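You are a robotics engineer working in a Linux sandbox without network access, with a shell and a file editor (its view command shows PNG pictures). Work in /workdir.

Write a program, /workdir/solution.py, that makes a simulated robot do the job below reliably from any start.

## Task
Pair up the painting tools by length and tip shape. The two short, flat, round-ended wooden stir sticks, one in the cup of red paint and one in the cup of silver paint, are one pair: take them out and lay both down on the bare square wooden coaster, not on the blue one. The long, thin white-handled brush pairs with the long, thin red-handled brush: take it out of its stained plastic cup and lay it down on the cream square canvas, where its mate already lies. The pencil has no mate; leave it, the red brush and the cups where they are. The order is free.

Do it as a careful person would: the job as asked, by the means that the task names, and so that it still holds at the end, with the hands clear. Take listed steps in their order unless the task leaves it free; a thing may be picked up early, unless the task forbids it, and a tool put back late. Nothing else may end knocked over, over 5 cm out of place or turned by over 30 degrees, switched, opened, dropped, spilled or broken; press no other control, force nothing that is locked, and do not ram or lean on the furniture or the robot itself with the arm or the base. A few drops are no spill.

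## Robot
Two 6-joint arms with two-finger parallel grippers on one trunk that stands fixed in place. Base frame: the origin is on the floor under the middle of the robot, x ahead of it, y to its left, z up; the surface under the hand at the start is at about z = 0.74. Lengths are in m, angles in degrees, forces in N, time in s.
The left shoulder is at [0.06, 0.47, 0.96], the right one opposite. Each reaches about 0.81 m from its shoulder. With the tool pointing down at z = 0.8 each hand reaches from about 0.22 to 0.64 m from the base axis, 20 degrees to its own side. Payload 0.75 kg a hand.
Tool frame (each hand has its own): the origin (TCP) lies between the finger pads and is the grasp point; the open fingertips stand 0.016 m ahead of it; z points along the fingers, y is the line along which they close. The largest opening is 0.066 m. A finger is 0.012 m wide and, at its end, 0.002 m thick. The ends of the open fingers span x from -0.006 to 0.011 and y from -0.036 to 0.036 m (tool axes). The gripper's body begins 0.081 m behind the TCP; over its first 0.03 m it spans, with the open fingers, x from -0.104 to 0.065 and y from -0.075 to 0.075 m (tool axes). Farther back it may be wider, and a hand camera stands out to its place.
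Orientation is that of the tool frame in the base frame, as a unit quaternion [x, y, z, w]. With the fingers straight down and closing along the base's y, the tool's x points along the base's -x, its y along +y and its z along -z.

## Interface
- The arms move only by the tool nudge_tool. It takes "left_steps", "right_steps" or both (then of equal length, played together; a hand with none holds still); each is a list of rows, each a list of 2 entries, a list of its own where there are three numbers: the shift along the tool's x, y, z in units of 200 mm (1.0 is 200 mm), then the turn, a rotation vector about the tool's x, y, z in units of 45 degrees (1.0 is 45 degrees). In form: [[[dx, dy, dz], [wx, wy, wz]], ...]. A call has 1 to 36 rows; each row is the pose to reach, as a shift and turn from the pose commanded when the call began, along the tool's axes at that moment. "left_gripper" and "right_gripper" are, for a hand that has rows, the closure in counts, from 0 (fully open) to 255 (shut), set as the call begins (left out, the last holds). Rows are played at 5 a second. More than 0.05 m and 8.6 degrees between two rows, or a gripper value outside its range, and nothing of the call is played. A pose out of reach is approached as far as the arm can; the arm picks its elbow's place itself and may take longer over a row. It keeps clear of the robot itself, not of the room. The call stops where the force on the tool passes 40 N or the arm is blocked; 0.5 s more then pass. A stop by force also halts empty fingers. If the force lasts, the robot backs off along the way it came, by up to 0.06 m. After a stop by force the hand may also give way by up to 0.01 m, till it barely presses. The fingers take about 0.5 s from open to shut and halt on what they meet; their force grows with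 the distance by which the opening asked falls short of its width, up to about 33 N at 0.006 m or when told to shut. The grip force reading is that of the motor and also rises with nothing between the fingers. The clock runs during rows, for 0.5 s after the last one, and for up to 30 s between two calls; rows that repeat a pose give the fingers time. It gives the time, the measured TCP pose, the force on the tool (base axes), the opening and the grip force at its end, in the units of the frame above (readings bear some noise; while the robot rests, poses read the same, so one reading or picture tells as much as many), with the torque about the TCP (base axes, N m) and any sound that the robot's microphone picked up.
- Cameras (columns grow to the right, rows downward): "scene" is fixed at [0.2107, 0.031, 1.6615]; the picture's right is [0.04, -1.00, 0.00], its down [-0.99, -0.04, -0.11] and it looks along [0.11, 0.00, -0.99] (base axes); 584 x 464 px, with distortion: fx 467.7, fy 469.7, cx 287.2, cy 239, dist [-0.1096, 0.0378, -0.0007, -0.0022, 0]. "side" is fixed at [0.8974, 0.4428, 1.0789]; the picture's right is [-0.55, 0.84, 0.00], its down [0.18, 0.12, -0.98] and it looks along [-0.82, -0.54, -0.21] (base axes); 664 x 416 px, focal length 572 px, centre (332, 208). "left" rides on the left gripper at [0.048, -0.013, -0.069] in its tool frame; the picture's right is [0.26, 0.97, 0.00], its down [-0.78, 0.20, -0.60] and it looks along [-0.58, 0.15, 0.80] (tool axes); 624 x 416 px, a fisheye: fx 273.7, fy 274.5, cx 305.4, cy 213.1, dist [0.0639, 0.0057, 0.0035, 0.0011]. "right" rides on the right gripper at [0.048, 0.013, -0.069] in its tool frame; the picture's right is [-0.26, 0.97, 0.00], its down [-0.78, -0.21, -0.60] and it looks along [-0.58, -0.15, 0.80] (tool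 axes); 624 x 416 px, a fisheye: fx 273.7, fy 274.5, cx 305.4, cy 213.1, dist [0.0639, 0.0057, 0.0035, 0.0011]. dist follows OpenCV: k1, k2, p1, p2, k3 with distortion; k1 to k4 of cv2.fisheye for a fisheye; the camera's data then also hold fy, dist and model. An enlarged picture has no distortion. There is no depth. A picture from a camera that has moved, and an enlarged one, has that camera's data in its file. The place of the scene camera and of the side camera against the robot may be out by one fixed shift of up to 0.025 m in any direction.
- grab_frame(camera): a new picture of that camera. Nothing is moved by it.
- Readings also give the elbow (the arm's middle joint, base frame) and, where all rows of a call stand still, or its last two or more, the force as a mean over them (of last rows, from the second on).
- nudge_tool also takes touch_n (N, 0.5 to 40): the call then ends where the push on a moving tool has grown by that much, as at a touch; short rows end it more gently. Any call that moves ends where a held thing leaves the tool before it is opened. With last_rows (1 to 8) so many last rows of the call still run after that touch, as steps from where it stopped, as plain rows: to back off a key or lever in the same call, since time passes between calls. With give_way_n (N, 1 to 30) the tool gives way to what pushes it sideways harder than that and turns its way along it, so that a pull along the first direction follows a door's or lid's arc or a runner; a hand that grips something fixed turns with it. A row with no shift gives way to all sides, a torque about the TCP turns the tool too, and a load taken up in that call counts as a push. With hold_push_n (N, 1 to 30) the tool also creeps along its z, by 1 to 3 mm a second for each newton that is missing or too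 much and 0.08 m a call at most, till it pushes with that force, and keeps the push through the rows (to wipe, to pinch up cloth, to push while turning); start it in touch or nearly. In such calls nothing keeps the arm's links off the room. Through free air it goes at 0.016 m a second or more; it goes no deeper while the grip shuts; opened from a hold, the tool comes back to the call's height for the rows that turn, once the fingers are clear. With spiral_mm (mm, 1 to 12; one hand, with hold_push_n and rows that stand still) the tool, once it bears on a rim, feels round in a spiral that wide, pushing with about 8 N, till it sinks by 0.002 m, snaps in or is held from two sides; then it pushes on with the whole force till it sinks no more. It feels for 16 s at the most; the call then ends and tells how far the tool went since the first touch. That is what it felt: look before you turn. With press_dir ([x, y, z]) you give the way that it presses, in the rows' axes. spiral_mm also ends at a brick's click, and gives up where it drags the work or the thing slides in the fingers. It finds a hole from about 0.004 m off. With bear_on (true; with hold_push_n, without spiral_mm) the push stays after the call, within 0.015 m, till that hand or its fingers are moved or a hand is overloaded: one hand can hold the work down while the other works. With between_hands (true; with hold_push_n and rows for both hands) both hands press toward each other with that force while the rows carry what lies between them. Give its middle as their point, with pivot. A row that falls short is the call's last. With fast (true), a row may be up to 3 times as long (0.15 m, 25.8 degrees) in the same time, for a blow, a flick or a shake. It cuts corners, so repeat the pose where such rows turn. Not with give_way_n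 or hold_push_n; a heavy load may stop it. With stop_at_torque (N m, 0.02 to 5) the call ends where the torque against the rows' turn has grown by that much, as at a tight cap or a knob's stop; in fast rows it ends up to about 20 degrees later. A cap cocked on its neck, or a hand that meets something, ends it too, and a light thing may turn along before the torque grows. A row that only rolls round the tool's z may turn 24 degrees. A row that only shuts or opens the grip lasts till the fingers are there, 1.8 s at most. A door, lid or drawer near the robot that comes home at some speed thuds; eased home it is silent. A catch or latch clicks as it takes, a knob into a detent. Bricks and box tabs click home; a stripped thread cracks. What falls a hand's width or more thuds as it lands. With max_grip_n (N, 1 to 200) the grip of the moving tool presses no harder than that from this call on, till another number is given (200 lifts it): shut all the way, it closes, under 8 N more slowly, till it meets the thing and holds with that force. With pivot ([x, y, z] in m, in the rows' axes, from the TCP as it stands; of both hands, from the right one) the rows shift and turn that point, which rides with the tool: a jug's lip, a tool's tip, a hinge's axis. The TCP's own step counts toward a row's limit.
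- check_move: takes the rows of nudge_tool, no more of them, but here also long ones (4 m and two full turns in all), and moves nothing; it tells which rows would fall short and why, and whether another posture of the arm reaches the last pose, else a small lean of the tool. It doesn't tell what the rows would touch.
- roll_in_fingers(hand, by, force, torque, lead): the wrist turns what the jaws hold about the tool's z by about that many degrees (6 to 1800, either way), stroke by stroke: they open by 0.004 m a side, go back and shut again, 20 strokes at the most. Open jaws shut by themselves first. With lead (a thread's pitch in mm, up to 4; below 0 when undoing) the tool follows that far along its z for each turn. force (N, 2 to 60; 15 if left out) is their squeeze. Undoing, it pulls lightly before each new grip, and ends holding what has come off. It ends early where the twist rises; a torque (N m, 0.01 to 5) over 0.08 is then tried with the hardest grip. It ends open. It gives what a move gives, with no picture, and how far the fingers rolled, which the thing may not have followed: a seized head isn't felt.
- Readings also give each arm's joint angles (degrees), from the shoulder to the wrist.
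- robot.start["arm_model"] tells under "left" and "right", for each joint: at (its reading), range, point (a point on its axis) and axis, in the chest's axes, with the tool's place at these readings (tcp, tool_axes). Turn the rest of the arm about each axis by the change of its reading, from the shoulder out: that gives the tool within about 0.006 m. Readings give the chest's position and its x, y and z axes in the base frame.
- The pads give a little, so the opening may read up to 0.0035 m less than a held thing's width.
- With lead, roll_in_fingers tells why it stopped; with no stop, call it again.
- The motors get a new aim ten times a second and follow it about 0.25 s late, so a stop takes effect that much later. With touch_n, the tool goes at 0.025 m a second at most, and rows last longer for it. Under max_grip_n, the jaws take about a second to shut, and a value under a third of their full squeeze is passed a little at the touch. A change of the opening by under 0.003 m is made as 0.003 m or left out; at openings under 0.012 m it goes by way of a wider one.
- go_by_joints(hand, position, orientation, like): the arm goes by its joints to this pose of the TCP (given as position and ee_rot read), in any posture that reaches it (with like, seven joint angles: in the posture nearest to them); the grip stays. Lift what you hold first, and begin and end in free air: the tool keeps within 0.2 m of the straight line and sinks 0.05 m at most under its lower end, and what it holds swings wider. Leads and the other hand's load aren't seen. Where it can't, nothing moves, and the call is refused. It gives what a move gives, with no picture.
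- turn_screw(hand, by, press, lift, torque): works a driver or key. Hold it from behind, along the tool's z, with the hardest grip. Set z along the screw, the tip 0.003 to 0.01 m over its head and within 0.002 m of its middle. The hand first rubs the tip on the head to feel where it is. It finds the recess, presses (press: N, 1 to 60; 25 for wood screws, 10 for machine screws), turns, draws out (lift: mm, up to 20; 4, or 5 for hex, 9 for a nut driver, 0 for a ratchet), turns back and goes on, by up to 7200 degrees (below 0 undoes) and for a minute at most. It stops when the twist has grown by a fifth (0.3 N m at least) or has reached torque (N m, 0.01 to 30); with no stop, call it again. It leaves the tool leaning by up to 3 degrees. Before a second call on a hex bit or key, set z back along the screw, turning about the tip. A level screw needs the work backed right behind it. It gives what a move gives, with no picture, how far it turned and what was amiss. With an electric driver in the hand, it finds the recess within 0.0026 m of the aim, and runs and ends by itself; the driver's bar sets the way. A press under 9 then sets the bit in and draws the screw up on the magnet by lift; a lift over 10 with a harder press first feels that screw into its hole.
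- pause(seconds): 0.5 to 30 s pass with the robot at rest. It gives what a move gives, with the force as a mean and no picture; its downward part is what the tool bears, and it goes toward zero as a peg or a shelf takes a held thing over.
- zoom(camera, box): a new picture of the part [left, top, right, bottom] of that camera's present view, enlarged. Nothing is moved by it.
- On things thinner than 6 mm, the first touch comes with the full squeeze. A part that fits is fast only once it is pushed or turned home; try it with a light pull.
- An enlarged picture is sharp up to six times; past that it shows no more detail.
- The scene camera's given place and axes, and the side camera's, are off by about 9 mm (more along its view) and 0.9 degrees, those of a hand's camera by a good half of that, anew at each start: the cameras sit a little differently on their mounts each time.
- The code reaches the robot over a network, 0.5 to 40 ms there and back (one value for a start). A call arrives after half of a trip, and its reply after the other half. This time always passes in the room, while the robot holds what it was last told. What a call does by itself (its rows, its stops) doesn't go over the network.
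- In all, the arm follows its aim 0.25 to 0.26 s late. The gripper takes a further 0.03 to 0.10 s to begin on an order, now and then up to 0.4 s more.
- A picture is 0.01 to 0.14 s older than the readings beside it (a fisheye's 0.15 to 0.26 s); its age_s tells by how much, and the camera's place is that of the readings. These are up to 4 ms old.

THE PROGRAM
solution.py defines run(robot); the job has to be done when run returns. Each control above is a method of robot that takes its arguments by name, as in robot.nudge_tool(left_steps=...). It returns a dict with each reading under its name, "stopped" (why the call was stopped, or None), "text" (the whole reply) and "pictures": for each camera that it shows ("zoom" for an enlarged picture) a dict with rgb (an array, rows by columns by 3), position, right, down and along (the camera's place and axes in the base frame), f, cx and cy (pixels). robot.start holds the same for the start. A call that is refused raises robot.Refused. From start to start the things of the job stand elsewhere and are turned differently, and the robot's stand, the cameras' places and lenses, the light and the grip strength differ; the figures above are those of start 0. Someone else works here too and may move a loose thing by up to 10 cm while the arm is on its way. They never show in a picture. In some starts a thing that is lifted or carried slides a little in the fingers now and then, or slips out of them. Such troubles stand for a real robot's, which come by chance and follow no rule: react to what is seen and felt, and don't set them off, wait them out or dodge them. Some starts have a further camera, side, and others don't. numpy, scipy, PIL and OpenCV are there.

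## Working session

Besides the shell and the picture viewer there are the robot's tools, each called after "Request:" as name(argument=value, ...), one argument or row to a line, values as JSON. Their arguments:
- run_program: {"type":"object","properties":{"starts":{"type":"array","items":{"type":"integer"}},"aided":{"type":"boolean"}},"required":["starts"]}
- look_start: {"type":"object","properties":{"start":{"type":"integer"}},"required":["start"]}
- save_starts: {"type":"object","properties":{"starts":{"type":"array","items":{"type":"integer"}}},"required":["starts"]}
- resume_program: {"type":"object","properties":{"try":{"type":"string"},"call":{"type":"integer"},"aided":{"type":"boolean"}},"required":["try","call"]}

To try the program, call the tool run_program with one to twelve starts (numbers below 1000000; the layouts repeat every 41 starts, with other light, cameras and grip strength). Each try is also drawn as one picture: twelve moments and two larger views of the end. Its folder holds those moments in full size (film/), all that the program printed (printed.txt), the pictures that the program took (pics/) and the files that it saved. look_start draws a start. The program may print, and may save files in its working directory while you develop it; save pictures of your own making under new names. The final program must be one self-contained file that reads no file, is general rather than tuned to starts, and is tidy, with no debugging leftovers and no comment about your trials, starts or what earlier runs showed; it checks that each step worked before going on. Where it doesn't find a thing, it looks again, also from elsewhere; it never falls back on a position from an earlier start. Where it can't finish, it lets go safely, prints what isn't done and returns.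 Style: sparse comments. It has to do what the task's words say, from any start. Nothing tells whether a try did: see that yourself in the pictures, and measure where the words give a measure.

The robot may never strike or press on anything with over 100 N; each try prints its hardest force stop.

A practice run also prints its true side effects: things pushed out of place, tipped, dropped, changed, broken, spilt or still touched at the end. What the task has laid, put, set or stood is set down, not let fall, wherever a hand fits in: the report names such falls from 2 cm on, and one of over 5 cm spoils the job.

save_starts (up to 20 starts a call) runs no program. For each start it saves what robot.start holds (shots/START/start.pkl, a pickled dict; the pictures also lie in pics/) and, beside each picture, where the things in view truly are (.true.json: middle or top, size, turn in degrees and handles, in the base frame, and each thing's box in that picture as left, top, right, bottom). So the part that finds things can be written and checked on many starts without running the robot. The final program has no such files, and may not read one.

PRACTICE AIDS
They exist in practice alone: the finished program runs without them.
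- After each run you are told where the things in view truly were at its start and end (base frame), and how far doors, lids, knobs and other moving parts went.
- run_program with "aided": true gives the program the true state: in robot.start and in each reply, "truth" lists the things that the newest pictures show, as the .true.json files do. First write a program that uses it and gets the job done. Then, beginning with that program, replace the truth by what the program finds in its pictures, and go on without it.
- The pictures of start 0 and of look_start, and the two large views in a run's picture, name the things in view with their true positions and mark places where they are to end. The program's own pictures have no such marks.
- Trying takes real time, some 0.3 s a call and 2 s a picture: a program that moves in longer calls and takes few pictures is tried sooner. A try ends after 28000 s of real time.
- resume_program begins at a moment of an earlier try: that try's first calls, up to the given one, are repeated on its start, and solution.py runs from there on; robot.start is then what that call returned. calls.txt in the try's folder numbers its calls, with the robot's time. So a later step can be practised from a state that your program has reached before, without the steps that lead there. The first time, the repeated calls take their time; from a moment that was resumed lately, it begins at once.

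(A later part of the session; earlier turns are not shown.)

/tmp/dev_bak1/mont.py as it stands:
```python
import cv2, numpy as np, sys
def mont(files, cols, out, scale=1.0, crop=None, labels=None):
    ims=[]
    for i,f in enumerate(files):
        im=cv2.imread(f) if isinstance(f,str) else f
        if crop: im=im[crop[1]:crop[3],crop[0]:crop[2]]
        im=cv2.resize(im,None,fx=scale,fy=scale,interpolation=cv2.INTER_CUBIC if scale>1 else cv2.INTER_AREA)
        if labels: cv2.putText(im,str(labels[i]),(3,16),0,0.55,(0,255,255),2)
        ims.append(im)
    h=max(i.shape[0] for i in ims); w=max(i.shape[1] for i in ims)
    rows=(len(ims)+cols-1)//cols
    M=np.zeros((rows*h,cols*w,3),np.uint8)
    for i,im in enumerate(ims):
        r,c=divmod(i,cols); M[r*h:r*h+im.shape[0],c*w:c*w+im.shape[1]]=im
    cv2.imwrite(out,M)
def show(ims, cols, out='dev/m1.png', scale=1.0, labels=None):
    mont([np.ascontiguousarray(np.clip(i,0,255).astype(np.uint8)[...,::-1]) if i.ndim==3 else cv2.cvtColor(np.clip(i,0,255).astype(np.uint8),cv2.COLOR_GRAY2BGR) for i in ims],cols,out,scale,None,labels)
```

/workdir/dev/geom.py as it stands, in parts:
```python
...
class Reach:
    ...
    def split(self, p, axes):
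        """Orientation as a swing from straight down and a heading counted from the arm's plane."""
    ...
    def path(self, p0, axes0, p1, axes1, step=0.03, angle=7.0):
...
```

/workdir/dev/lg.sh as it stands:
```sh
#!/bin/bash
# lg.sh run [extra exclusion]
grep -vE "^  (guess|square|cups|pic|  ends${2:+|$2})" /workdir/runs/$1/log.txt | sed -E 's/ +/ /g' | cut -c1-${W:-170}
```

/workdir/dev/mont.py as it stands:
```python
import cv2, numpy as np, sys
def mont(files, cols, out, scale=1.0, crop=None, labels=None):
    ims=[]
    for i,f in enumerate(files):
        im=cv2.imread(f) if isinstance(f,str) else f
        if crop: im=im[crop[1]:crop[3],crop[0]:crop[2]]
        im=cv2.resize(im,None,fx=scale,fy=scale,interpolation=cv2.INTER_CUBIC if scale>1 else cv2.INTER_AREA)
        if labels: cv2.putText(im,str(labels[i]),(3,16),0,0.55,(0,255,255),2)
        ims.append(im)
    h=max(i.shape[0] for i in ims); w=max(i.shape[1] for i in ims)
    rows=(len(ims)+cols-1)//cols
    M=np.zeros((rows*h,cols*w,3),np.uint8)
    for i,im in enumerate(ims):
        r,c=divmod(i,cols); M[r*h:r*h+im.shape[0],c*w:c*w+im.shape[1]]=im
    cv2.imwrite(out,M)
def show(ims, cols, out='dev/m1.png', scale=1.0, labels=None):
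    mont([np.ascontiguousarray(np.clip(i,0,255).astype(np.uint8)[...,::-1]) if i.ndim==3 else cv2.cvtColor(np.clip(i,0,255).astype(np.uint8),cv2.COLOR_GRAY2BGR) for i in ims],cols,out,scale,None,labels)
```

Request:
run_program(
  starts=[7,8,9],
  aided=true,
)

```text
start 7: the program ran to its end; ended at 164 s after 107 calls; force stops 0; side effects: none; picture: runs/008_start7/film.png
truly, at the start (base frame, m): red stir stick middle [0.296, 0.039, 0.791], turned -45.0 degrees; square coaster middle [0.516, -0.047, 0.743], turned 63.0 degrees; silver stir stick middle [0.333, -0.127, 0.791], turned 11.0 degrees; art brush middle [0.504, 0.158, 0.814], turned 110.0 degrees; stretched canvas middle [0.31, 0.25, 0.758], turned -90.0 degrees; silver paint cup middle [0.33, -0.11, 0.768], turned -90.0 degrees; craft brush middle [0.347, 0.25, 0.78], turned -90.0 degrees; pencil middle [0.3, -0.2, 0.744], turned -90.0 degrees; red paint cup middle [0.31, 0.05, 0.768], turned -30.0 degrees; stained cup middle [0.48, 0.15, 0.771], turned -90.0 degrees; sponge middle [0.495, -0.225, 0.756]; gold paint flip lid middle [0.532, 0.346, 0.836], turned to -0.0 degrees (shut 0.0, open 150.0); gold paint cap middle [0.532, 0.346, 0.824], turned -1.0 degrees; gold paint bottle middle [0.532, 0.346, 0.784], turned -1.0 degrees; pearl paint flip lid middle [0.557, 0.402, 0.836], turned to -0.0 degrees (shut 0.0, open 150.0); sanding block middle [0.595, -0.225, 0.755], turned -86.0 degrees
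truly, at the end (base frame, m): red stir stick middle [0.525, -0.032, 0.747], turned -133.0 degrees; square coaster middle [0.503, -0.061, 0.743], turned 64.0 degrees; silver stir stick middle [0.494, -0.069, 0.747], turned -119.0 degrees; art brush middle [0.307, 0.203, 0.78], turned 86.0 degrees; stretched canvas middle [0.31, 0.248, 0.758], turned -90.0 degrees; black paint flip lid middle [0.455, -0.735, 0.836], turned to -0.0 degrees (shut 0.0, open 150.0); black paint cap middle [0.455, -0.735, 0.824], turned -115.0 degrees; white paint flip lid middle [0.501, -0.7, 0.836], turned to -0.0 degrees (shut 0.0, open 150.0); white paint cap middle [0.501, -0.7, 0.824], turned -101.0 degrees; blue paint flip lid middle [0.547, -0.665, 0.836], turned to -0.0 degrees (shut 0.0, open 150.0); black paint bottle middle [0.455, -0.735, 0.784], turned -115.0 degrees; blue paint cap middle [0.547, -0.665, 0.824], turned -87.0 degrees; kitchen scale tare button middle [0.458, -0.44, 0.759], slid to -0.0 (shut 0.0, open 0.002); white paint bottle middle [0.501, -0.7, 0.784], turned -101.0 degrees; round blank middle [0.505, -0.555, 0.743], turned -90.0 degrees; pearl paint flip lid middle [0.557, 0.402, 0.836], turned to -0.0 degrees (shut 0.0, open 150.0)
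truly, parts that move: gold paint flip lid turns from 0 (shut) to 150 (open) degrees: -0 at the start, -0 to -0 on the way, -0 at the end; pearl paint flip lid turns from 0 (shut) to 150 (open) degrees: -0 at the start, -0 to -0 on the way, -0 at the end; black paint flip lid turns from 0 (shut) to 150 (open) degrees: -0 at the start, -0 to -0 on the way, -0 at the end; kitchen scale tare button slides from 0 (shut) to 2 (open) mm: -0 at the start, -0 to -0 on the way, -0 at the end; white paint flip lid turns from 0 (shut) to 150 (open) degrees: -0 at the start, -0 to -0 on the way, -0 at the end; blue paint flip lid turns from 0 (shut) to 150 (open) degrees: -0 at the start, -0 to -0 on the way, -0 at the end

start 8: the program ran to its end; ended at 183 s after 126 calls; force stops 0; side effects: none; picture: runs/008_start8/film.png
truly, at the start (base frame, m): red stir stick middle [0.346, -0.011, 0.791], turned -45.0 degrees; square coaster middle [0.567, -0.103, 0.743], turned -15.0 degrees; silver stir stick middle [0.383, -0.177, 0.791], turned 11.0 degrees; art brush middle [0.554, 0.108, 0.814], turned 110.0 degrees; stretched canvas middle [0.36, 0.2, 0.758], turned -90.0 degrees; craft brush middle [0.398, 0.2, 0.78], turned -90.0 degrees; red paint cup middle [0.36, 0.0, 0.768], turned -30.0 degrees; silver paint cup middle [0.38, -0.16, 0.768], turned -90.0 degrees; stained cup middle [0.53, 0.1, 0.771], turned -90.0 degrees; gold paint flip lid middle [0.582, 0.296, 0.836], turned to -0.0 degrees (shut 0.0, open 150.0); pencil middle [0.35, -0.25, 0.744], turned -90.0 degrees; gold paint cap middle [0.582, 0.296, 0.824], turned -1.0 degrees; gold paint bottle middle [0.582, 0.296, 0.784], turned -1.0 degrees; pearl paint flip lid middle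 [0.607, 0.352, 0.836], turned to -0.0 degrees (shut 0.0, open 150.0); pearl paint cap middle [0.607, 0.352, 0.824], turned -5.0 degrees; pearl paint bottle middle [0.607, 0.352, 0.784], turned -5.0 degrees
truly, at the end (base frame, m): red stir stick middle [0.562, -0.075, 0.747], turned -91.0 degrees; square coaster middle [0.568, -0.093, 0.743], turned -16.0 degrees; silver stir stick middle [0.561, -0.103, 0.747], turned -94.0 degrees; art brush middle [0.353, 0.15, 0.78], turned 82.0 degrees; stretched canvas middle [0.36, 0.195, 0.758], turned -91.0 degrees; kitchen scale tare button middle [0.508, -0.49, 0.759], slid to -0.0 (shut 0.0, open 0.002); white paint flip lid middle [0.551, -0.75, 0.836], turned to -0.0 degrees (shut 0.0, open 150.0); white paint cap middle [0.551, -0.75, 0.824], turned -101.0 degrees; black paint bottle middle [0.505, -0.785, 0.784], turned -115.0 degrees; blue paint flip lid middle [0.597, -0.715, 0.836], turned to -0.0 degrees (shut 0.0, open 150.0); round blank middle [0.555, -0.605, 0.743], turned -90.0 degrees; blue paint cap middle [0.597, -0.715, 0.824], turned -87.0 degrees; white paint bottle middle [0.551, -0.75, 0.784], turned -101.0 degrees; blue paint bottle middle [0.597, -0.715, 0.784], turned -87.0 degrees; kitchen scale middle [0.573, -0.445, 0.749], turned -90.0 degrees
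truly, parts that move: gold paint flip lid turns from 0 (shut) to 150 (open) degrees: -0 at the start, -0 to -0 on the way, -0 at the end; pearl paint flip lid turns from 0 (shut) to 150 (open) degrees: -0 at the start, -0 to -0 on the way, -0 at the end; black paint flip lid turns from 0 (shut) to 150 (open) degrees: -0 at the start, -0 to -0 on the way, -0 at the end; kitchen scale tare button slides from 0 (shut) to 2 (open) mm: -0 at the start, -0 to -0 on the way, -0 at the end; white paint flip lid turns from 0 (shut) to 150 (open) degrees: -0 at the start, -0 to -0 on the way, -0 at the end; blue paint flip lid turns from 0 (shut) to 150 (open) degrees: -0 at the start, -0 to -0 on the way, -0 at the end

start 9: the program ran to its end; ended at 232 s after 158 calls; force stops 0; side effects: none; picture: runs/008_start9/film.png
truly, at the start (base frame, m): red stir stick middle [0.296, 0.039, 0.791], turned -45.0 degrees; square coaster middle [0.477, -0.005, 0.743], turned 38.0 degrees; silver stir stick middle [0.333, -0.127, 0.791], turned 11.0 degrees; art brush middle [0.504, 0.158, 0.814], turned 110.0 degrees; stretched canvas middle [0.31, 0.25, 0.758], turned -90.0 degrees; gold paint flip lid middle [0.532, 0.346, 0.836], turned to -0.0 degrees (shut 0.0, open 150.0); gold paint cap middle [0.532, 0.346, 0.824], turned -1.0 degrees; silver paint cup middle [0.33, -0.11, 0.768], turned -90.0 degrees; pearl paint flip lid middle [0.557, 0.402, 0.836], turned to -0.0 degrees (shut 0.0, open 150.0); pearl paint cap middle [0.557, 0.402, 0.824], turned -5.0 degrees; red paint cup middle [0.31, 0.05, 0.768], turned -30.0 degrees; gold paint bottle middle [0.532, 0.346, 0.784], turned -1.0 degrees; pencil middle [0.3, -0.2, 0.744], turned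 -90.0 degrees; pearl paint bottle middle [0.557, 0.402, 0.784], turned -5.0 degrees; craft brush middle [0.348, 0.25, 0.78], turned -90.0 degrees; stained cup middle [0.48, 0.15, 0.771], turned -90.0 degrees
truly, at the end (base frame, m): red stir stick middle [0.486, 0.024, 0.747], turned -98.0 degrees; square coaster middle [0.479, -0.003, 0.743], turned 40.0 degrees; silver stir stick middle [0.483, -0.014, 0.747], turned -99.0 degrees; art brush middle [0.309, 0.204, 0.78], turned 88.0 degrees; stretched canvas middle [0.31, 0.251, 0.758], turned -90.0 degrees; black paint flip lid middle [0.455, -0.735, 0.836], turned to -0.0 degrees (shut 0.0, open 150.0); black paint cap middle [0.455, -0.735, 0.824], turned -115.0 degrees; white paint flip lid middle [0.501, -0.7, 0.836], turned to -0.0 degrees (shut 0.0, open 150.0); white paint cap middle [0.501, -0.7, 0.824], turned -101.0 degrees; blue paint flip lid middle [0.547, -0.665, 0.836], turned to -0.0 degrees (shut 0.0, open 150.0); black paint bottle middle [0.455, -0.735, 0.784], turned -115.0 degrees; blue paint cap middle [0.547, -0.665, 0.824], turned -87.0 degrees; white paint bottle middle [0.501, -0.7, 0.784], turned -101.0 degrees; kitchen scale tare button middle [0.458, -0.44, 0.759], slid to -0.0 (shut 0.0, open 0.002); round blank middle [0.505, -0.555, 0.743], turned -90.0 degrees; blue paint bottle middle [0.547, -0.665, 0.784], turned -87.0 degrees
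truly, parts that move: gold paint flip lid turns from 0 (shut) to 150 (open) degrees: -0 at the start, -0 to -0 on the way, -0 at the end; pearl paint flip lid turns from 0 (shut) to 150 (open) degrees: -0 at the start, -0 to -0 on the way, -0 at the end; black paint flip lid turns from 0 (shut) to 150 (open) degrees: -0 at the start, -0 to -0 on the way, -0 at the end; white paint flip lid turns from 0 (shut) to 150 (open) degrees: -0 at the start, -0 to -0 on the way, -0 at the end; kitchen scale tare button slides from 0 (shut) to 2 (open) mm: -0 at the start, -0 to -0 on the way, -0 at the end; blue paint flip lid turns from 0 (shut) to 150 (open) degrees: -0 at the start, -0 to -0 on the way, -0 at the end
```

```bash
cd /workdir; dev/lg.sh 008_start7 "rod|laid" | grep -v "^SEEN" | tail -n +8 | head -90
```

```text
 move left 4 [0.506 0.142 0.844] [-4.34 -0.704 3.041] 0.5139 0.066 [-13.8, 13.1, 3.4] None 22.1
 move left 2 [0.508 0.144 0.843] [-4.094 -1.359 2.557] 0.4022 0.066 [-11.2, 8.8, 3.6] None 23.1
 move left 2 [0.51 0.144 0.843] [-0.504 -3.718 2.016] 0.4557 0.066 [4.8, -7.5, 3.0] None 24.4
 move left 2 [0.505 0.149 0.835] [-1.915 -1.476 -6.725] 1.0137 0.066 [11.6, -11.6, -2.1] None 25.3
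 move left 2 [0.504 0.151 0.835] [ -3.626 2.765 -14.866] 1.8827 0.066 [-0.7, 1.3, -5.7] None 26.3
 move left 7 [0.505 0.149 0.838] [ -2.826 0.965 -12.366] 1.3049 0.0055 [-2.5, 3.3, -0.3] None 30.8
gripped 0.0055 0.0532 63.0891 0.0008
 move left 8 [0.521 0.157 0.907] [ -4.034 -0.036 -21.429] 2.3702 0.0055 [-1.4, 2.1, -9.6] None 33.0
 move left 2 [0.521 0.156 0.916] [ -3.534 -0.436 -21.992] 2.3702 0.0055 [-1.7, 1.7, -9.6] None 33.9
PLAN lay white brush [0.301 0.181 0.776] 177.3505 0.0 0.3319
carry level 0.0 0.0197
 move left 15 [0.33 0.175 0.833] [ 2.164 -4.496 5.362] 1.4132 0.0055 [1.0, -2.7, 3.7] None 37.6
 marks [0. 0.01 0.004] 1.111 1.5276
TRUTH hover [0.31, 0.187, 0.833] 86.0 85 [0.822, 0.845] exp [0.303 0.176 0.829] 87 83 goal [0.31, 0.25, 0.758]
refound [ 0. 10. 0.] 0.0
register [ 0. 10. 0.] [ 1.499 -34.141 0. ]
 move left 3 [0.327 0.189 0.813] [ 1.628 -4.892 5.324] 1.2175 0.0055 [2.8, -3.2, 5.9] None 38.8
 move left 4 [0.329 0.19 0.8 ] [ 2.593 -4.188 5.787] 1.0989 0.0055 [4.1, -2.2, 5.3] None 40.2
 move left 2 [0.329 0.19 0.796] [ 2.293 -4.088 5.487] 1.172 0.0055 [3.2, -3.8, 5.9] None 41.1
 move left 2 [0.328 0.19 0.792] [ 2.093 -3.988 5.287] 1.014 0.0055 [2.5, -2.3, 5.3] None 42.1
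 move left 2 [0.328 0.19 0.789] [ 2.093 -3.888 6.287] 0.93 0.0055 [1.1, -0.2, 5.6] None 43.0
 move left 2 [0.328 0.191 0.785] [ 1.693 -3.288 7.087] 0.8181 0.0055 [-5.2, 5.0, 10.5] None 43.9
down [ 0.064 1.604 -7.238] [0.301 0.191 0.776] 177.3505
TRUTH down [0.307, 0.202, 0.787] 86.0 86 [0.778, 0.796] exp [0.301 0.192 0.782] 88 84 goal [0.31, 0.25, 0.756]
 move left 2 [0.327 0.191 0.786] [-1. 0.5 -4.2] 0.638 0.0055 [2.0, -1.0, 2.0] None 44.9
 move left 3 [0.327 0.191 0.787] [-1.2 -0.2 -3. ] 0.5955 0.0275 [2.4, -1.4, -4.4] None 46.2
 move left 3 [0.323 0.194 0.828] [ -4.6 2.8 -12.1] 1.738 0.0275 [-3.5, 1.9, -9.4] None 47.4
 move left 2 [0.324 0.194 0.837] [ -4.2 2.7 -12.3] 1.578 0.0275 [-1.8, 2.0, -9.6] None 48.3
 move left 36 [0.268 0.579 1.042] [-2.3 -0.6 -7.6] 1.9613 0.0656 [-5.1, -2.9, -6.3] None 56.1
PLAN silver stir stick right 58 0.02 [ 0.506 -0.076 0.746] 338.3586 0.0 1.1191
 move right 21 [ 0.327 -0.13 0.91 ] [0.296 2.136 7.047] 0.849 0.066 [3.7, 4.1, 6.7] None 66.6
 mount [-6.234 5.192 0.321] 0.9884
register [13.611 16.098 -2.101] [ 15.11 -19.141 0. ]
 move right 5 [ 0.337 -0.13 0.86 ] [-2.206 0.498 3.296] 0.299 0.066 [-10.9, -15.6, 0.7] None 68.9
 move right 4 [ 0.346 -0.14 0.828] [2.702 4.505 6.677] 0.7973 0.066 [2.0, 5.2, 4.6] None 70.8
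 move right 2 [ 0.341 -0.146 0.821] [2.11 3.111 2.758] 0.7146 0.066 [4.0, 8.0, 2.9] None 71.7
 move right 2 [ 0.34 -0.146 0.821] [ 2.555 1.149 -1.067] 0.4639 0.066 [1.2, 1.3, -1.2] None 73.1
 move right 2 [ 0.338 -0.147 0.821] [ 1.401 -1.414 -4.191] 0.4863 0.066 [3.5, 3.8, -1.8] None 74.0
 move right 2 [ 0.338 -0.146 0.821] [-0.254 -3.276 -7.215] 1.0569 0.066 [-3.4, -4.7, -4.2] None 75.0
 move right 7 [ 0.338 -0.145 0.822] [-0.354 -1.776 -6.715] 0.8171 0.0073 [3.0, 2.3, -0.1] None 79.3
gripped 0.0073 0.021 58.6593 0.0022
 move right 8 [ 0.34 -0.161 0.893] [ -0.436 1.173 -10.314] 1.0068 0.0073 [6.1, 9.4, -6.1] None 81.5
PLAN lay silver stir stick [ 0.52 -0.061 0.746] 338.3586 0.0 1.3813
carry level 0.075 0.0134
 move right 26 [ 0.487 -0.045 0.805] [1.129 2.683 7.016] 0.8631 0.0073 [2.5, 6.9, 4.1] None 87.9
TRUTH hover [0.515, -0.059, 0.794] -112.0 79 [0.782, 0.806] exp [ 0.521 -0.059 0.797] -111 82 goal [0.516, -0.047, 0.743]
refound [-9.144 0.302 2.476] -1.3151
register [-9.144 0.302 2.476] [ 5.967 -18.839 0. ]
 move right 3 [ 0.479 -0.047 0.787] [3.013 2.554 8.455] 0.9325 0.0073 [5.2, 6.0, 4.4] None 89.4
 move right 4 [ 0.476 -0.047 0.772] [2.397 2.426 8.795] 0.6575 0.0073 [4.5, 6.6, 4.9] None 90.8
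 move right 2 [ 0.476 -0.047 0.767] [2.097 2.226 7.395] 0.6143 0.0073 [-1.7, -1.7, 5.4] None 91.7
 move right 2 [ 0.477 -0.046 0.767] [ 2.897 2.926 11.195] 0.9185 0.0073 [-1.0, 0.8, 8.3] None 92.6
down [-0.116 0.372 1.74 ] [ 0.51 -0.061 0.748] 337.0435
TRUTH down [0.504, -0.061, 0.757] -113.0 81 [0.747, 0.767] exp [ 0.511 -0.061 0.761] -113 84 goal [0.517, -0.046, 0.743]
 move right 2 [ 0.476 -0.047 0.767] [-0.2 -0.3 -5. ] 0.229 0.0073 [-1.6, -1.8, -1.0] None 93.6
 move right 3 [ 0.476 -0.047 0.768] [-0.5 -0.7 -3.5] 0.4855 0.0284 [-11.9, -16.9, 0.4] None 95.0
 move right 3 [ 0.474 -0.051 0.8 ] [ -3.1 -4.8 -21.8] 2.1946 0.0284 [-1.2, -0.2, -8.7] None 96.1
 move right 2 [ 0.474 -0.051 0.818] [ -2.8 -4.4 -22.4] 2.1946 0.0284 [-2.5, -3.2, -8.0] None 97.0
 move right 21 [ 0.268 -0.58 1.046] [-2.4 0.1 -4.4] 1.2862 0.066 [-8.1, 6.1, -8.8] None 101.8
PLAN red stir stick left 54 0.02 [ 0.522 -0.04 0.746] -28.9341 0.0 0.8985
 move left 17 [0.302 0.041 0.913] [ 1.806 -1.893 7.022] 0.8051 0.0656 [3.1, -1.3, 6.2] None 111.0
register [ 4.438 -13.899 -4.114] [ 10.405 -32.738 0. ]
 move left 5 [0.291 0.025 0.862] [ 2.597 -2.168 7.761] 1.1019 0.0656 [3.7, -2.8, 6.3] None 113.0
 move left 5 [0.281 0.016 0.817] [ 2.854 -2.259 7.136] 0.7952 0.0656 [2.9, -2.7, 5.9] None 115.2
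 move left 2 [0.278 0.023 0.81 ] [ 1.473 0.148 -2.534] 0.3638 0.0656 [7.1, -9.4, -1.2] None 116.6
 move left 2 [0.277 0.023 0.81 ] [ -0.707 3.155 -13.004] 1.7131 0.0656 [7.2, -9.0, -7.4] None 117.6
 move left 2 [0.277 0.02 0.821] [ -2.488 2.562 -12.474] 1.5623 0.0656 [7.1, -13.3, -6.8] None 118.5
 move left 7 [0.277 0.02 0.822] [ -2.588 2.762 -11.074] 1.4782 0.007 [-0.1, -2.4, -1.3] None 122.8
gripped 0.007 0.0174 53.5628 0.004
 move left 8 [0.263 0.008 0.89 ] [ -0.44 3.686 -17.575] 1.8266 0.007 [-0.8, 1.9, -11.0] None 125.0
 move left 2 [0.263 0.008 0.897] [ -0.74 3.786 -17.175] 1.8266 0.007 [-0.6, 2.4, -10.5] None 125.9
PLAN lay red stir stick [ 0.534 -0.049 0.746] 321.0659 0.0 1.2466
carry level 0.03 0.0132
 move left 21 [ 0.5 -0.025 0.801] [-2.095 -1.813 3.405] 0.3816 0.007 [-8.6, 9.3, 4.6] None 130.8
TRUTH hover [0.529, -0.033, 0.783] -136.0 77 [0.768, 0.799] exp [ 0.532 -0.051 0.792] -129 83 goal [0.513, -0.057, 0.743]
refound None inf
 move left 22 [0.292 0.495 0.878] [ 3.765 -4.7 1.805] 1.3711 0.007 [-0.5, -0.7, 8.4] None 136.1
PLAN lay red stir stick [ 0.534 -0.049 0.746] 321.0649 0.0 1.2499
carry level 0.03 0.0229
 move left 27 [ 0.503 -0.023 0.799] [0.594 0.781 1.305] 0.5134 0.007 [-17.0, 21.1, 4.0] None 146.9
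TRUTH hover [0.532, -0.031, 0.783] -135.0 76 [0.767, 0.799] exp [ 0.535 -0.048 0.79 ] -129 82 goal [0.513, -0.057, 0.743]
refound None inf
 move left 3 [ 0.504 -0.026 0.789] [ 2.588 -2.339 8.11 ] 0.3625 0.007 [3.1, -3.3, 5.5] None 148.5
 move left 2 [ 0.503 -0.024 0.783] [ 3.282 -2.758 8.415] 0.7232 0.007 [6.0, -5.7, 5.7] None 149.4
 move left 4 [ 0.502 -0.024 0.772] [ 3.276 -3.478 11.019] 1.0366 0.007 [5.3, -4.8, 6.2] None 150.8
 move left 2 [ 0.502 -0.024 0.772] [ 3.176 -3.678 14.719] 1.1677 0.007 [-12.1, 14.8, 10.6] None 151.7
down [-0.106 -0.919 9.305] [ 0.534 -0.049 0.746] 321.0649
TRUTH down [0.532, -0.032, 0.757] -134.0 79 [0.744, 0.77] exp [ 0.534 -0.05 0.764] -129 83 goal [0.513, -0.057, 0.743]
 move left 2 [ 0.502 -0.024 0.772] [-0.4 0.4 -4.5] 0.3437 0.007 [-8.9, 11.3, 0.9] None 152.7
 move left 3 [ 0.502 -0.023 0.772] [ 0. 1. -4.4] 0.5349 0.0279 [-10.0, 12.6, 1.4] None 154.0
```

View /workdir/runs/008_start9/film.png

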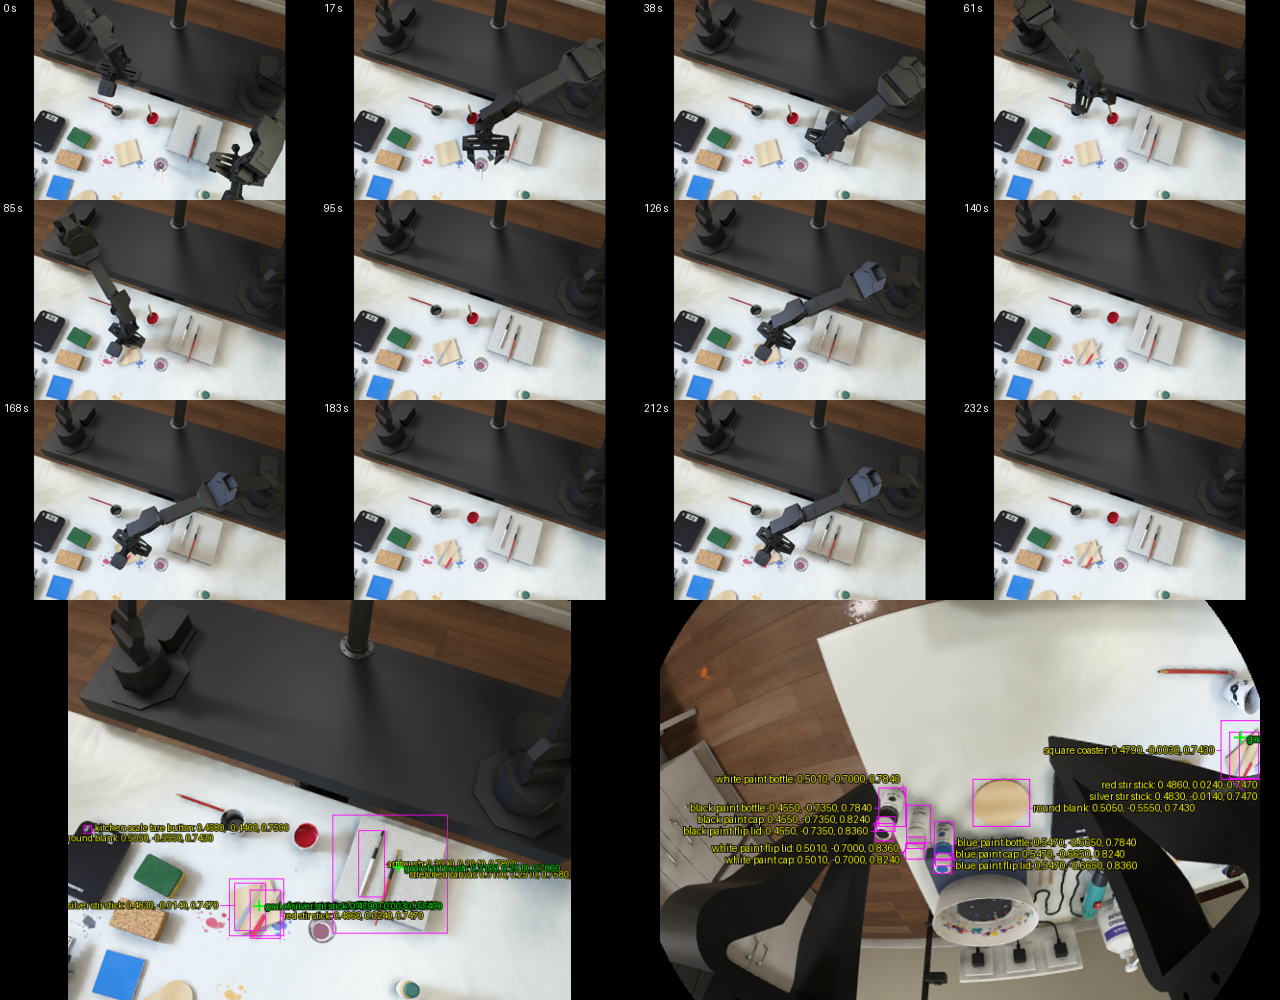

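```bash
cd /workdir; dev/lg.sh 008_start9 "rod|laid" | grep -v "^SEEN [cw][ah]" | awk '/PLAN red/{f=1} f' | head -100
```

```text
PLAN red stir stick left 70 0.02 [0.489 0.002 0.746] -9.3269 0.0 1.4012
 move left 18 [0.337 0.045 0.899] [ 4.11 -0.162 4.382] 1.069 0.066 [4.6, -3.6, 5.7] None 104.7
register [-16.017 19.04 -11.172] [-6.138 -5.258 0. ]
 move left 6 [0.294 0.053 0.831] [ 1.38 2.994 -13.042] 1.4687 0.066 [14.3, -13.7, -5.7] None 106.9
 move left 3 [0.296 0.05 0.847] [ 0.951 3.049 -14.265] 1.565 0.066 [7.7, -8.0, -6.7] None 108.0
 move left 4 [0.283 0.029 0.833] [4.633 0.111 4.804] 1.0389 0.066 [3.6, -3.3, 6.0] None 109.9
 move left 3 [0.278 0.033 0.811] [3.516 1.173 2.873] 1.0267 0.066 [-3.5, 4.6, 3.5] None 111.0
 move left 2 [0.278 0.033 0.811] [ 2.166 2.927 -0.063] 1.0677 0.066 [-7.6, 8.0, 2.4] None 112.5
 move left 2 [0.279 0.031 0.814] [ 1.717 2.781 -0.8 ] 1.0943 0.066 [-10.6, 13.2, 1.3] None 113.4
 move left 7 [0.279 0.03 0.814] [ 1.917 2.081 -0.1 ] 0.9282 0.007 [-8.1, 9.8, 2.4] None 117.7
gripped 0.007 0.0193 70.539 0.0033
 move left 8 [0.261 0.019 0.869] [ 0.019 5.496 -18.654] 2.3415 0.007 [-1.2, 3.0, -9.2] None 119.9
 move left 3 [0.26 0.018 0.888] [ -0.581 4.696 -18.809] 2.3415 0.007 [-2.3, 3.1, -8.5] None 121.0
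PLAN lay red stir stick [0.473 0.018 0.746] -9.3269 0.0 0.9217
carry level 0.09 0.0137
 move left 20 [0.439 0.023 0.803] [ 3.522 -1.436 5.612] 0.5598 0.007 [3.6, -5.4, 4.6] None 125.7
TRUTH hover [0.469, 0.019, 0.796] -102.0 80 [0.785, 0.807] exp [0.476 0.016 0.795] -100 83 goal [0.474, -0.01, 0.743]
refound [5.877 0.943 3.997] 0.3017
register [5.877 0.943 3.997] [-0.261 -4.315 0. ]
 move left 3 [0.44 0.025 0.788] [ 3.011 -1.335 6.826] 0.8834 0.007 [4.2, -6.2, 4.7] None 127.2
 move left 4 [0.44 0.027 0.77 ] [1.9 0.266 3.541] 0.755 0.007 [-6.9, 8.1, 4.3] None 128.5
 move left 2 [0.439 0.027 0.767] [1.1 0.866 4.341] 0.7979 0.007 [-5.0, 6.1, 5.8] None 129.5
 move left 2 [0.439 0.027 0.764] [1.5 0.666 5.541] 0.7209 0.007 [-10.6, 11.5, 5.9] None 130.4
 move left 2 [0.439 0.027 0.761] [1.6 0.566 6.041] 0.7209 0.007 [-12.5, 14.2, 7.1] None 131.4
down [-1.411 1.901 -5.786] [0.478 0.019 0.75 ] -9.0252
TRUTH down [0.47, 0.023, 0.755] -101.0 82 [0.745, 0.764] exp [0.477 0.021 0.752] -99 81 goal [0.475, -0.01, 0.743]
 move left 2 [0.44 0.028 0.761] [ 1. 1.4 -4.5] 0.4712 0.007 [-0.7, -0.6, -1.0] None 132.4
 move left 3 [0.439 0.029 0.761] [ 0. 2.6 -4.7] 0.842 0.0281 [-11.5, 13.5, -0.4] None 133.5
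 move left 3 [0.436 0.035 0.792] [ -3.3 7.6 -23.6] 2.6278 0.0281 [0.7, -0.1, -7.4] None 134.7
 move left 2 [0.437 0.034 0.811] [ -2.7 7.3 -24.1] 2.7283 0.0281 [-2.1, 3.9, -8.3] None 135.6
 move left 21 [0.267 0.578 1.049] [-2.6 -1.9 -0.7] 0.895 0.066 [-7.5, -5.2, -9.3] None 140.3
SEEN wooden coaster [ 0.477 -0.007 0.746] 41 False err [0.474 7.85 3. ] 42.0 0
SEEN silver stir stick [ 0.483 -0.014 0.747] -8 False True err [ 0.697 7.126 -0.193] -98.0 90
SEEN red stir stick [0.472 0.029 0.747] -12 False False err [1.724 8.407 0.02 ] -102.0 90
PLAN red stir stick left 78 0.04 [0.481 0.017 0.746] -7.9797 0.0 1.6685
 move left 20 [0.438 0.042 0.851] [2.742 0.786 6.076] 0.7487 0.066 [3.9, -5.6, 4.0] None 150.4
register [ 3.484 -6.744 -0.001] [ 3.223 -11.059 0. ]
 move left 5 [0.445 0.033 0.799] [-1.293 2.341 1.097] 0.9256 0.066 [-16.0, 19.0, 2.7] None 152.7
 move left 3 [0.454 0.027 0.783] [1.613 3.509 0.747] 0.5252 0.066 [-17.8, 21.6, 2.7] None 154.2
 move left 2 [0.452 0.025 0.784] [2.719 2.577 0.497] 0.5574 0.066 [-0.4, 1.3, 3.3] None 155.1
 move left 3 [0.452 0.025 0.784] [2.519 2.177 0.497] 0.7142 0.0281 [-8.4, 10.8, 2.5] None 157.9
 move left 5 [0.452 0.025 0.766] [-0.246 2.968 0.769] 0.7897 0.0281 [-17.2, 20.9, 4.1] None 159.4
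 move left 2 [0.453 0.025 0.763] [0.554 2.068 2.569] 0.7108 0.0281 [-10.2, 12.4, 6.0] None 160.3
 move left 2 [0.454 0.024 0.762] [1.054 1.368 5.069] 0.7357 0.0281 [-11.6, 12.6, 6.7] None 161.3
 move left 7 [0.456 0.022 0.762] [ 2.954 -0.132 5.569] 0.9979 0.0089 [4.6, -5.6, 5.9] None 164.0
gripped 0.0089 0.0411 78.2806 0.0156
 move left 4 [0.45 0.029 0.764] [ -2.346 6.868 -23.031] 2.1469 0.0089 [3.9, -4.7, -8.3] None 165.4
 move left 4 [0.45 0.03 0.79] [ -2.646 7.668 -25.331] 2.489 0.0089 [-4.1, 3.5, -8.0] None 166.7
PLAN lay red stir stick [0.485 0.015 0.746] -7.9797 0.0 1.7919
carry level 0.0 0.0347
 move left 5 [0.466 0.018 0.798] [0.103 0.441 0.628] 0.4093 0.0089 [-21.5, 25.7, 1.8] None 168.4
TRUTH hover [0.484, 0.017, 0.783] -99.0 91 [0.781, 0.785] exp [0.485 0.016 0.783] -98 90 goal [0.477, -0.007, 0.743]
refound [ 1.734 3.9 -0.427] -0.375
register [ 1.734 3.9 -0.427] [ 4.957 -7.158 0. ]
 move left 3 [0.469 0.023 0.783] [0.363 1.086 0.982] 0.4778 0.0089 [-21.3, 26.1, 2.5] None 169.9
 move left 5 [0.469 0.022 0.768] [0.922 1.332 3.155] 0.6492 0.0089 [-9.3, 12.0, 4.9] None 171.5
 move left 2 [0.469 0.023 0.763] [0.822 2.032 2.055] 0.7239 0.0089 [-15.6, 18.4, 5.6] None 172.4
 move left 2 [0.47 0.022 0.763] [1.922 0.732 5.855] 0.7632 0.0089 [-12.7, 16.4, 6.9] None 173.3
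down [ 1.56 -0.355 0.855] [0.487 0.019 0.746] -8.3546
TRUTH down [0.487, 0.021, 0.747] -99.0 90 [0.746, 0.749] exp [0.489 0.019 0.748] -99 90 goal [0.477, -0.007, 0.743]
 move left 2 [0.471 0.023 0.763] [ 0.8 1.4 -4.7] 0.3792 0.0089 [-10.0, 11.7, 0.3] None 174.3
 move left 3 [0.471 0.024 0.766] [ 1.4 1.8 -1.6] 0.6971 0.0278 [-13.6, 15.6, 1.9] None 175.7
 move left 3 [0.467 0.029 0.792] [ -2.4 7.4 -25.8] 2.5202 0.0278 [0.2, 0.4, -8.8] None 176.8
 move left 2 [0.469 0.028 0.818] [ -1.2 6.6 -24.4] 2.4646 0.0278 [-5.0, 6.6, -7.5] None 177.8
 move left 21 [0.268 0.578 1.048] [-2.5 -1.9 -1.9] 0.8727 0.0658 [-7.4, -5.4, -9.5] None 182.6
SEEN wooden coaster [ 0.483 -0.002 0.746] 40 False err [6.204 4.536 3. ] 40.0 0
SEEN silver stir stick [ 0.488 -0.011 0.747] -9 False True err [ 5.961 4.224 -0.174] -99.0 90
SEEN red stir stick [0.495 0.028 0.748] -10 False False err [6.643 4.72 0.637] -99.0 90
PLAN red stir stick left 78 0.023 [0.487 0.021 0.746] -8.9385 0.0 1.55
 move left 20 [0.443 0.038 0.852] [2.182 0.232 6.784] 0.7946 0.0658 [5.6, -6.1, 6.0] None 192.9
register [-1.98 -3.35 1.719] [ 2.977 -10.508 0. ]
 move left 5 [0.447 0.032 0.801] [0.406 1.325 0.737] 0.8741 0.0658 [-18.0, 21.3, 1.9] None 195.2
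 move left 3 [0.452 0.03 0.785] [0.966 3.578 1.017] 0.801 0.0658 [-16.0, 19.7, 4.8] None 196.8
 move left 3 [0.453 0.029 0.785] [1.966 1.878 1.017] 0.5409 0.0278 [-11.8, 15.8, 2.7] None 199.5
 move left 5 [0.455 0.028 0.767] [0.655 1.933 1.83 ] 0.6705 0.0278 [-15.5, 19.4, 4.3] None 201.1
 move left 2 [0.455 0.029 0.763] [0.455 2.433 1.63 ] 0.7451 0.0278 [-15.3, 17.3, 5.1] None 202.0
 move left 2 [0.456 0.028 0.762] [1.355 1.533 5.33 ] 0.6296 0.0278 [-14.6, 17.8, 7.4] None 202.9
 move left 2 [0.457 0.026 0.762] [2.355 0.433 9.33 ] 0.6853 0.0276 [-14.4, 16.8, 10.0] None 203.9
 move left 7 [0.459 0.025 0.763] [ 4.555 -0.867 9.73 ] 0.9556 0.0087 [-2.8, 2.6, 8.3] None 207.0
gripped 0.0087 0.0263 77.9024 0.0158
 move left 4 [0.454 0.031 0.764] [ -0.645 4.833 -19.07 ] 1.5605 0.0087 [17.4, -21.7, -9.3] None 208.4
 move left 4 [0.452 0.033 0.789] [ -2.445 7.233 -22.27 ] 2.1797 0.0087 [4.4, -4.5, -8.6] None 209.7
PLAN lay red stir stick [0.485 0.018 0.746] -8.9385 0.0 0.9832
carry level 0.0 0.035
 move left 4 [0.454 0.026 0.793] [ 2.248 3.109 -4.788] 0.8166 0.0087 [11.0, -13.2, 0.1] None 211.1
TRUTH hover [0.486, 0.023, 0.778] -99.0 91 [0.776, 0.78] exp [0.487 0.022 0.777] -99 90 goal [0.478, -0.005, 0.743]
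refound [-3.671 6.565 2.937] 0.5647
register [-3.671 6.565 2.937] [-0.694 -3.944 0. ]
 move left 2 [0.445 0.032 0.772] [ -0.445 5.248 -18.713] 2.2038 0.0087 [19.0, -23.2, -6.0] None 212.5
 move left 2 [0.447 0.029 0.784] [ -1.339 4.486 -19.838] 2.0958 0.0087 [16.2, -19.6, -6.0] None 213.4
 move left 9 [0.451 0.025 0.774] [ 1.967 -0.175 5.075] 0.5559 0.0087 [-2.6, 2.0, 5.7] None 215.8
 move left 2 [0.451 0.025 0.77 ] [ 2.067 -0.075 5.675] 0.5397 0.0087 [-0.7, 0.9, 5.3] None 216.7
 move left 2 [0.451 0.026 0.765] [1.667 0.925 4.675] 0.5103 0.0087 [-4.0, 5.1, 5.2] None 217.7
 move left 2 [0.452 0.025 0.763] [ 2.667 -0.075 6.375] 0.6114 0.0087 [0.7, -1.0, 6.0] None 218.6
 move left 2 [0.452 0.024 0.763] [ 3.267 -1.075 10.475] 0.8388 0.0087 [-3.9, 3.8, 9.3] None 219.6
down [ 4.606 -5.561 -2.525] [0.481 0.025 0.749] -8.3737
TRUTH down [0.486, 0.02, 0.75] -99.0 93 [0.745, 0.754] exp [0.486 0.018 0.749] -98 92 goal [0.479, -0.006, 0.743]
 move left 2 [0.452 0.027 0.763] [ 0.3 3.1 -4.8] 0.979 0.0087 [-6.9, 9.3, -0.5] None 220.5
 move left 3 [0.452 0.028 0.763] [ 0.3 3.4 -4.6] 1.0564 0.0278 [-9.1, 12.4, 0.8] None 222.3
 move left 3 [0.45 0.031 0.796] [ -2.1 6.6 -22.5] 2.6469 0.0278 [1.4, -2.0, -8.3] None 223.4
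```

```bash
cd /workdir; dev/lg.sh 008_start8 "rod|laid|move" | grep -v "^SEEN [cw][ah]"; grep -A6 "hover" runs/008_start7/log.txt | grep -B3 -A3 "refound None" | head -3; grep -B8 "refound None" runs/008_start7/log.txt | grep -E "square|pic" | cut -c1-200
```

```text
SEEN wooden coaster [ 0.569 -0.086 0.746] 76 False err [ 2.028 16.753 3. ] -15.0 0
SEEN silver stir stick [ 0.386 -0.162 0.791] 99 True False err [ 3.423 15.214 0. ] 11.0 36
SEEN red stir stick [0.349 0.004 0.791] 40 True False err [ 2.652 15.244 0. ] -45.0 36
PLAN white brush left 70 0.05 [0.358 0.168 0.776] 178.8919 0.0 0.5437
 mount [-5.214 -2.762 3.942] 0.9831
register [ -6.19 -22.575 -6.532] [ -6.19 -22.575 0. ]
gripped 0.0047 0.0525 70.353 0.0033
PLAN lay white brush [0.352 0.145 0.776] 178.8919 0.0 0.3819
carry level 0.0 0.0171
 marks [-0.008 0.004 0.004] 1.0281 1.5428
TRUTH hover [0.356, 0.15, 0.813] 82.0 81 [0.797, 0.829] exp [0.351 0.144 0.812] 89 86 goal [0.36, 0.2, 0.758]
refound [-8. 4. 0.] 0.0
register [-8. 4. 0.] [-14.19 -18.575 0. ]
down [ 5.555 -3.792 -2.243] [0.344 0.149 0.776] 178.8919
TRUTH down [0.354, 0.151, 0.786] 81.0 81 [0.769, 0.802] exp [0.35 0.145 0.784] 89 83 goal [0.36, 0.2, 0.756]
SEEN wooden coaster [ 0.555 -0.105 0.746] 76 False err [-12.138 -1.802 3. ] -15.0 0
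SEEN silver stir stick [ 0.372 -0.18 0.791] 99 True False err [-10.737 -3.398 0. ] 11.0 36
SEEN red stir stick [ 0.334 -0.015 0.791] 40 True False err [-11.991 -3.756 0. ] -45.0 36
PLAN silver stir stick right 62 0.02 [ 0.555 -0.12 0.746] 361.0873 0.0 1.4381
 mount [-2.101 -2.305 0.672] 0.9933
register [ 9.526 5.401 -6.772] [ -4.664 -13.174 0. ]
gripped 0.0072 0.0223 63.0334 0.0021
PLAN lay silver stir stick [ 0.565 -0.115 0.746] 361.0873 0.0 1.7241
carry level 0.105 0.0258
TRUTH hover [0.56, -0.106, 0.8] -84.0 82 [0.791, 0.81] exp [ 0.565 -0.111 0.798] -89 82 goal [0.567, -0.103, 0.743]
refound [ 4.385 -9.215 -0.645] -6.3296
register [ 4.385 -9.215 -0.645] [ -0.279 -22.389 0. ]
down [1.912 1.152 0.685] [ 0.567 -0.124 0.745] 354.7578
TRUTH down [0.564, -0.116, 0.757] -90.0 81 [0.746, 0.767] exp [ 0.569 -0.123 0.755] -95 80 goal [0.569, -0.101, 0.743]
SEEN wooden coaster [ 0.571 -0.107 0.746] 76 False err [ 1.825 -5.632 3. ] -15.0 0
SEEN silver stir stick [ 0.564 -0.117 0.747] -1 False True err [ 1.15 -5.768 0.026] -92.0 90
SEEN red stir stick [ 0.348 -0.018 0.791] 40 True False err [ 2.388 -7.139 0. ] -45.0 36
PLAN red stir stick right 42 0.02 [ 0.571 -0.085 0.746] -1.0326 0.0 1.832
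register [ 1.868 9.318 -5.553] [ 1.589 -13.072 0. ]
gripped 0.0086 0.0222 41.3981 0.0019
PLAN lay red stir stick [ 0.573 -0.076 0.746] -1.0326 0.0 1.2473
carry level 0.105 0.0262
TRUTH hover [0.569, -0.065, 0.801] -86.0 85 [0.794, 0.807] exp [ 0.575 -0.074 0.798] -91 82 goal [0.569, -0.101, 0.743]
refound [ -5.676 -11.806 -1.966] -6.0254
register [ -5.676 -11.806 -1.966] [ -4.087 -24.878 0. ]
down [-0.634 -1.136 1.559] [ 0.57 -0.088 0.744] -7.058
TRUTH down [0.564, -0.079, 0.758] -92.0 85 [0.753, 0.764] exp [ 0.569 -0.089 0.755] -97 83 goal [0.569, -0.101, 0.743]
 lying? white brush 1.2122 [0.345 0.14 0.745]
SEEN wooden coaster [ 0.566 -0.101 0.746] 75 False err [-2.343 -7.799 3. ] -16.0 0
SEEN silver stir stick [ 0.559 -0.111 0.747] -3 False True err [-1.75 -7.926 0.485] -94.0 90
SEEN red stir stick [ 0.56 -0.083 0.747] 0 False True err [-2.194 -7.654 0.064] -91.0 90
  move right 2 [ 0.477 -0.046  0.767] [ 2.897  2.926 11.195] 0.9185 0.0073 [-1.0, 0.8, 8.3] None 92.6
--
TRUTH hover [0.529, -0.033, 0.783] -136.0 77 [0.768, 0.799] exp [ 0.532 -0.051  0.792] -129 83 goal [0.513, -0.057, 0.743]
  pic 32 call 86 grab_frame {'camera': 'left'}
  square wooden coaster [ 0.521 -0.042  0.746] [ 6.959 -2.898 -3.611] [-7.335  0.375  2.524] [0.147 0.724 0.994 0.   ] 0.671
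  square wooden coaster [ 0.511 -0.09   0.746] [ 5.571 -0.213  0.484] [-3.462 -2.118  1.578] [0.004 0.899 0.998 0.   ] 0.8424
  square wooden coaster [ 0.497 -0.128  0.746] [-1.274 -1.954  2.473] [-0.043  0.597 -1.393] [0.201 0.22  0.744 0.   ] 0.406
  pic 33 call 87 grab_frame {'camera': 'scene'}
  pic 37 call 93 grab_frame {'camera': 'left'}
  square wooden coaster [ 0.523 -0.042  0.746] [ 4.849 -5.559 -4.866] [-5.929 -1.833 -0.773] [0.186 0.73  0.994 0.   ] 0.7018
  square wooden coaster [ 0.511 -0.09   0.746] [ 4.967 -3.335 -0.638] [-2.893 -2.728  2.024] [0.022 0.875 0.998 0.   ] 0.8461
  square wooden coaster [ 0.493 -0.128  0.746] [ 1.377 -2.888  1.22 ] [-1.41   1.268 -0.481] [0.255 0.206 0.69  0.135] 0.4137
  pic 38 call 94 grab_frame {'camera': 'scene'}
```

```bash
cd /workdir; cat > dev/hov.py <<'E'
import sys,pickle; sys.path.insert(0,'dev')
from mont import show
ims=[];lab=[]
for r in sys.argv[3:]:
    L=pickle.load(open(f'runs/{r}/log.pkl','rb'))
    for i,k in enumerate(L):
        if k['tag'].startswith(sys.argv[1]): ims.append(k['pic']['rgb']); lab.append(f"{r[4:]} {i} {k['tag'][6:12]}")
show(ims,int(sys.argv[2].split(',')[0]),scale=float(sys.argv[2].split(',')[1]),labels=lab)
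E
python3 dev/hov.py hover 3,0.66 008_start7 008_start8 008_start9; dev/lg.sh 008_start9 "rod|laid" | awk '/PLAN lay silver/{f=1} /PLAN red/{f=0} f'
```

```text
PLAN lay silver stir stick [ 0.468 -0.029 0.746] 353.0965 0.0 0.8243
carry level 0.06 0.0136
 move right 24 [ 0.434 -0.024 0.805] [1.266 1.594 7.537] 0.6154 0.007 [2.8, 4.4, 5.8] None 79.3
TRUTH hover [0.463, -0.016, 0.802] -92.0 83 [0.794, 0.809] exp [ 0.469 -0.028 0.8 ] -97 80 goal [0.477, -0.005, 0.743]
refound [17.927 -3.7 -2.974] -5.1401
register [17.927 -3.7 -2.974] [ 9.879 -24.297 0. ]
 move right 4 [ 0.447 -0.025 0.776] [-1.944 2.246 3.548] 0.4781 0.007 [-16.4, -22.2, 2.4] None 81.0
 move right 2 [ 0.451 -0.027 0.777] [-1.354 1.198 0.859] 0.4759 0.007 [-15.6, -20.6, 1.8] None 81.9
 move right 4 [ 0.453 -0.025 0.769] [1.036 1.75 6.611] 0.4269 0.007 [0.5, 0.4, 5.0] None 83.3
 move right 2 [ 0.452 -0.026 0.765] [0.736 1.15 6.511] 0.4358 0.0069 [-4.2, -5.0, 5.6] None 84.2
 move right 2 [ 0.453 -0.025 0.763] [1.136 1.85 7.811] 0.4269 0.0069 [-8.1, -11.3, 6.1] None 85.2
 move right 2 [ 0.453 -0.025 0.762] [ 1.636 2.25 11.511] 0.4604 0.0069 [-11.0, -16.0, 10.0] None 86.1
down [2.99 1.052 2.511] [ 0.485 -0.033 0.743] 347.9564
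TRUTH down [0.482, -0.02, 0.757] -98.0 81 [0.747, 0.768] exp [ 0.487 -0.032 0.755] -102 78 goal [0.478, -0.005, 0.743]
 move right 2 [ 0.452 -0.025 0.763] [-1.6 -0.8 -4.6] 0.6171 0.0069 [-9.6, -12.8, 0.1] None 87.1
 move right 3 [ 0.451 -0.025 0.763] [-2. -0.6 -4.4] 0.6166 0.0279 [-1.7, -2.9, 0.2] None 88.4
 move right 3 [ 0.449 -0.029 0.793] [ -4.5 -4.3 -23.8] 2.1773 0.0279 [-1.0, -2.8, -7.7] None 89.6
 move right 2 [ 0.449 -0.029 0.812] [ -4.2 -4.1 -24.3] 2.3347 0.0279 [1.4, 0.7, -8.4] None 90.5
 move right 21 [ 0.268 -0.579 1.046] [-1.9 1.2 -4.5] 1.2862 0.0658 [-7.1, 5.7, -7.7] None 95.4
SEEN wooden coaster [ 0.485 -0.022 0.746] 39 False err [ 11.131 -12.216 3. ] 39.0 0
SEEN canvas [0.326 0.236 0.776] 0 False err [ 16.276 -14.97 18. ] -90.0 0
SEEN white brush [0.324 0.189 0.78 ] 177 False True err [ 15.302 -14.746 -0.013] 88.0 90
SEEN silver stir stick [ 0.491 -0.031 0.747] -9 False True err [ 11.535 -12.435 0.061] -99.0 90
SEEN red stir stick [0.311 0.028 0.791] 38 True False err [ 15.007 -10.785 0. ] -45.0 36
```

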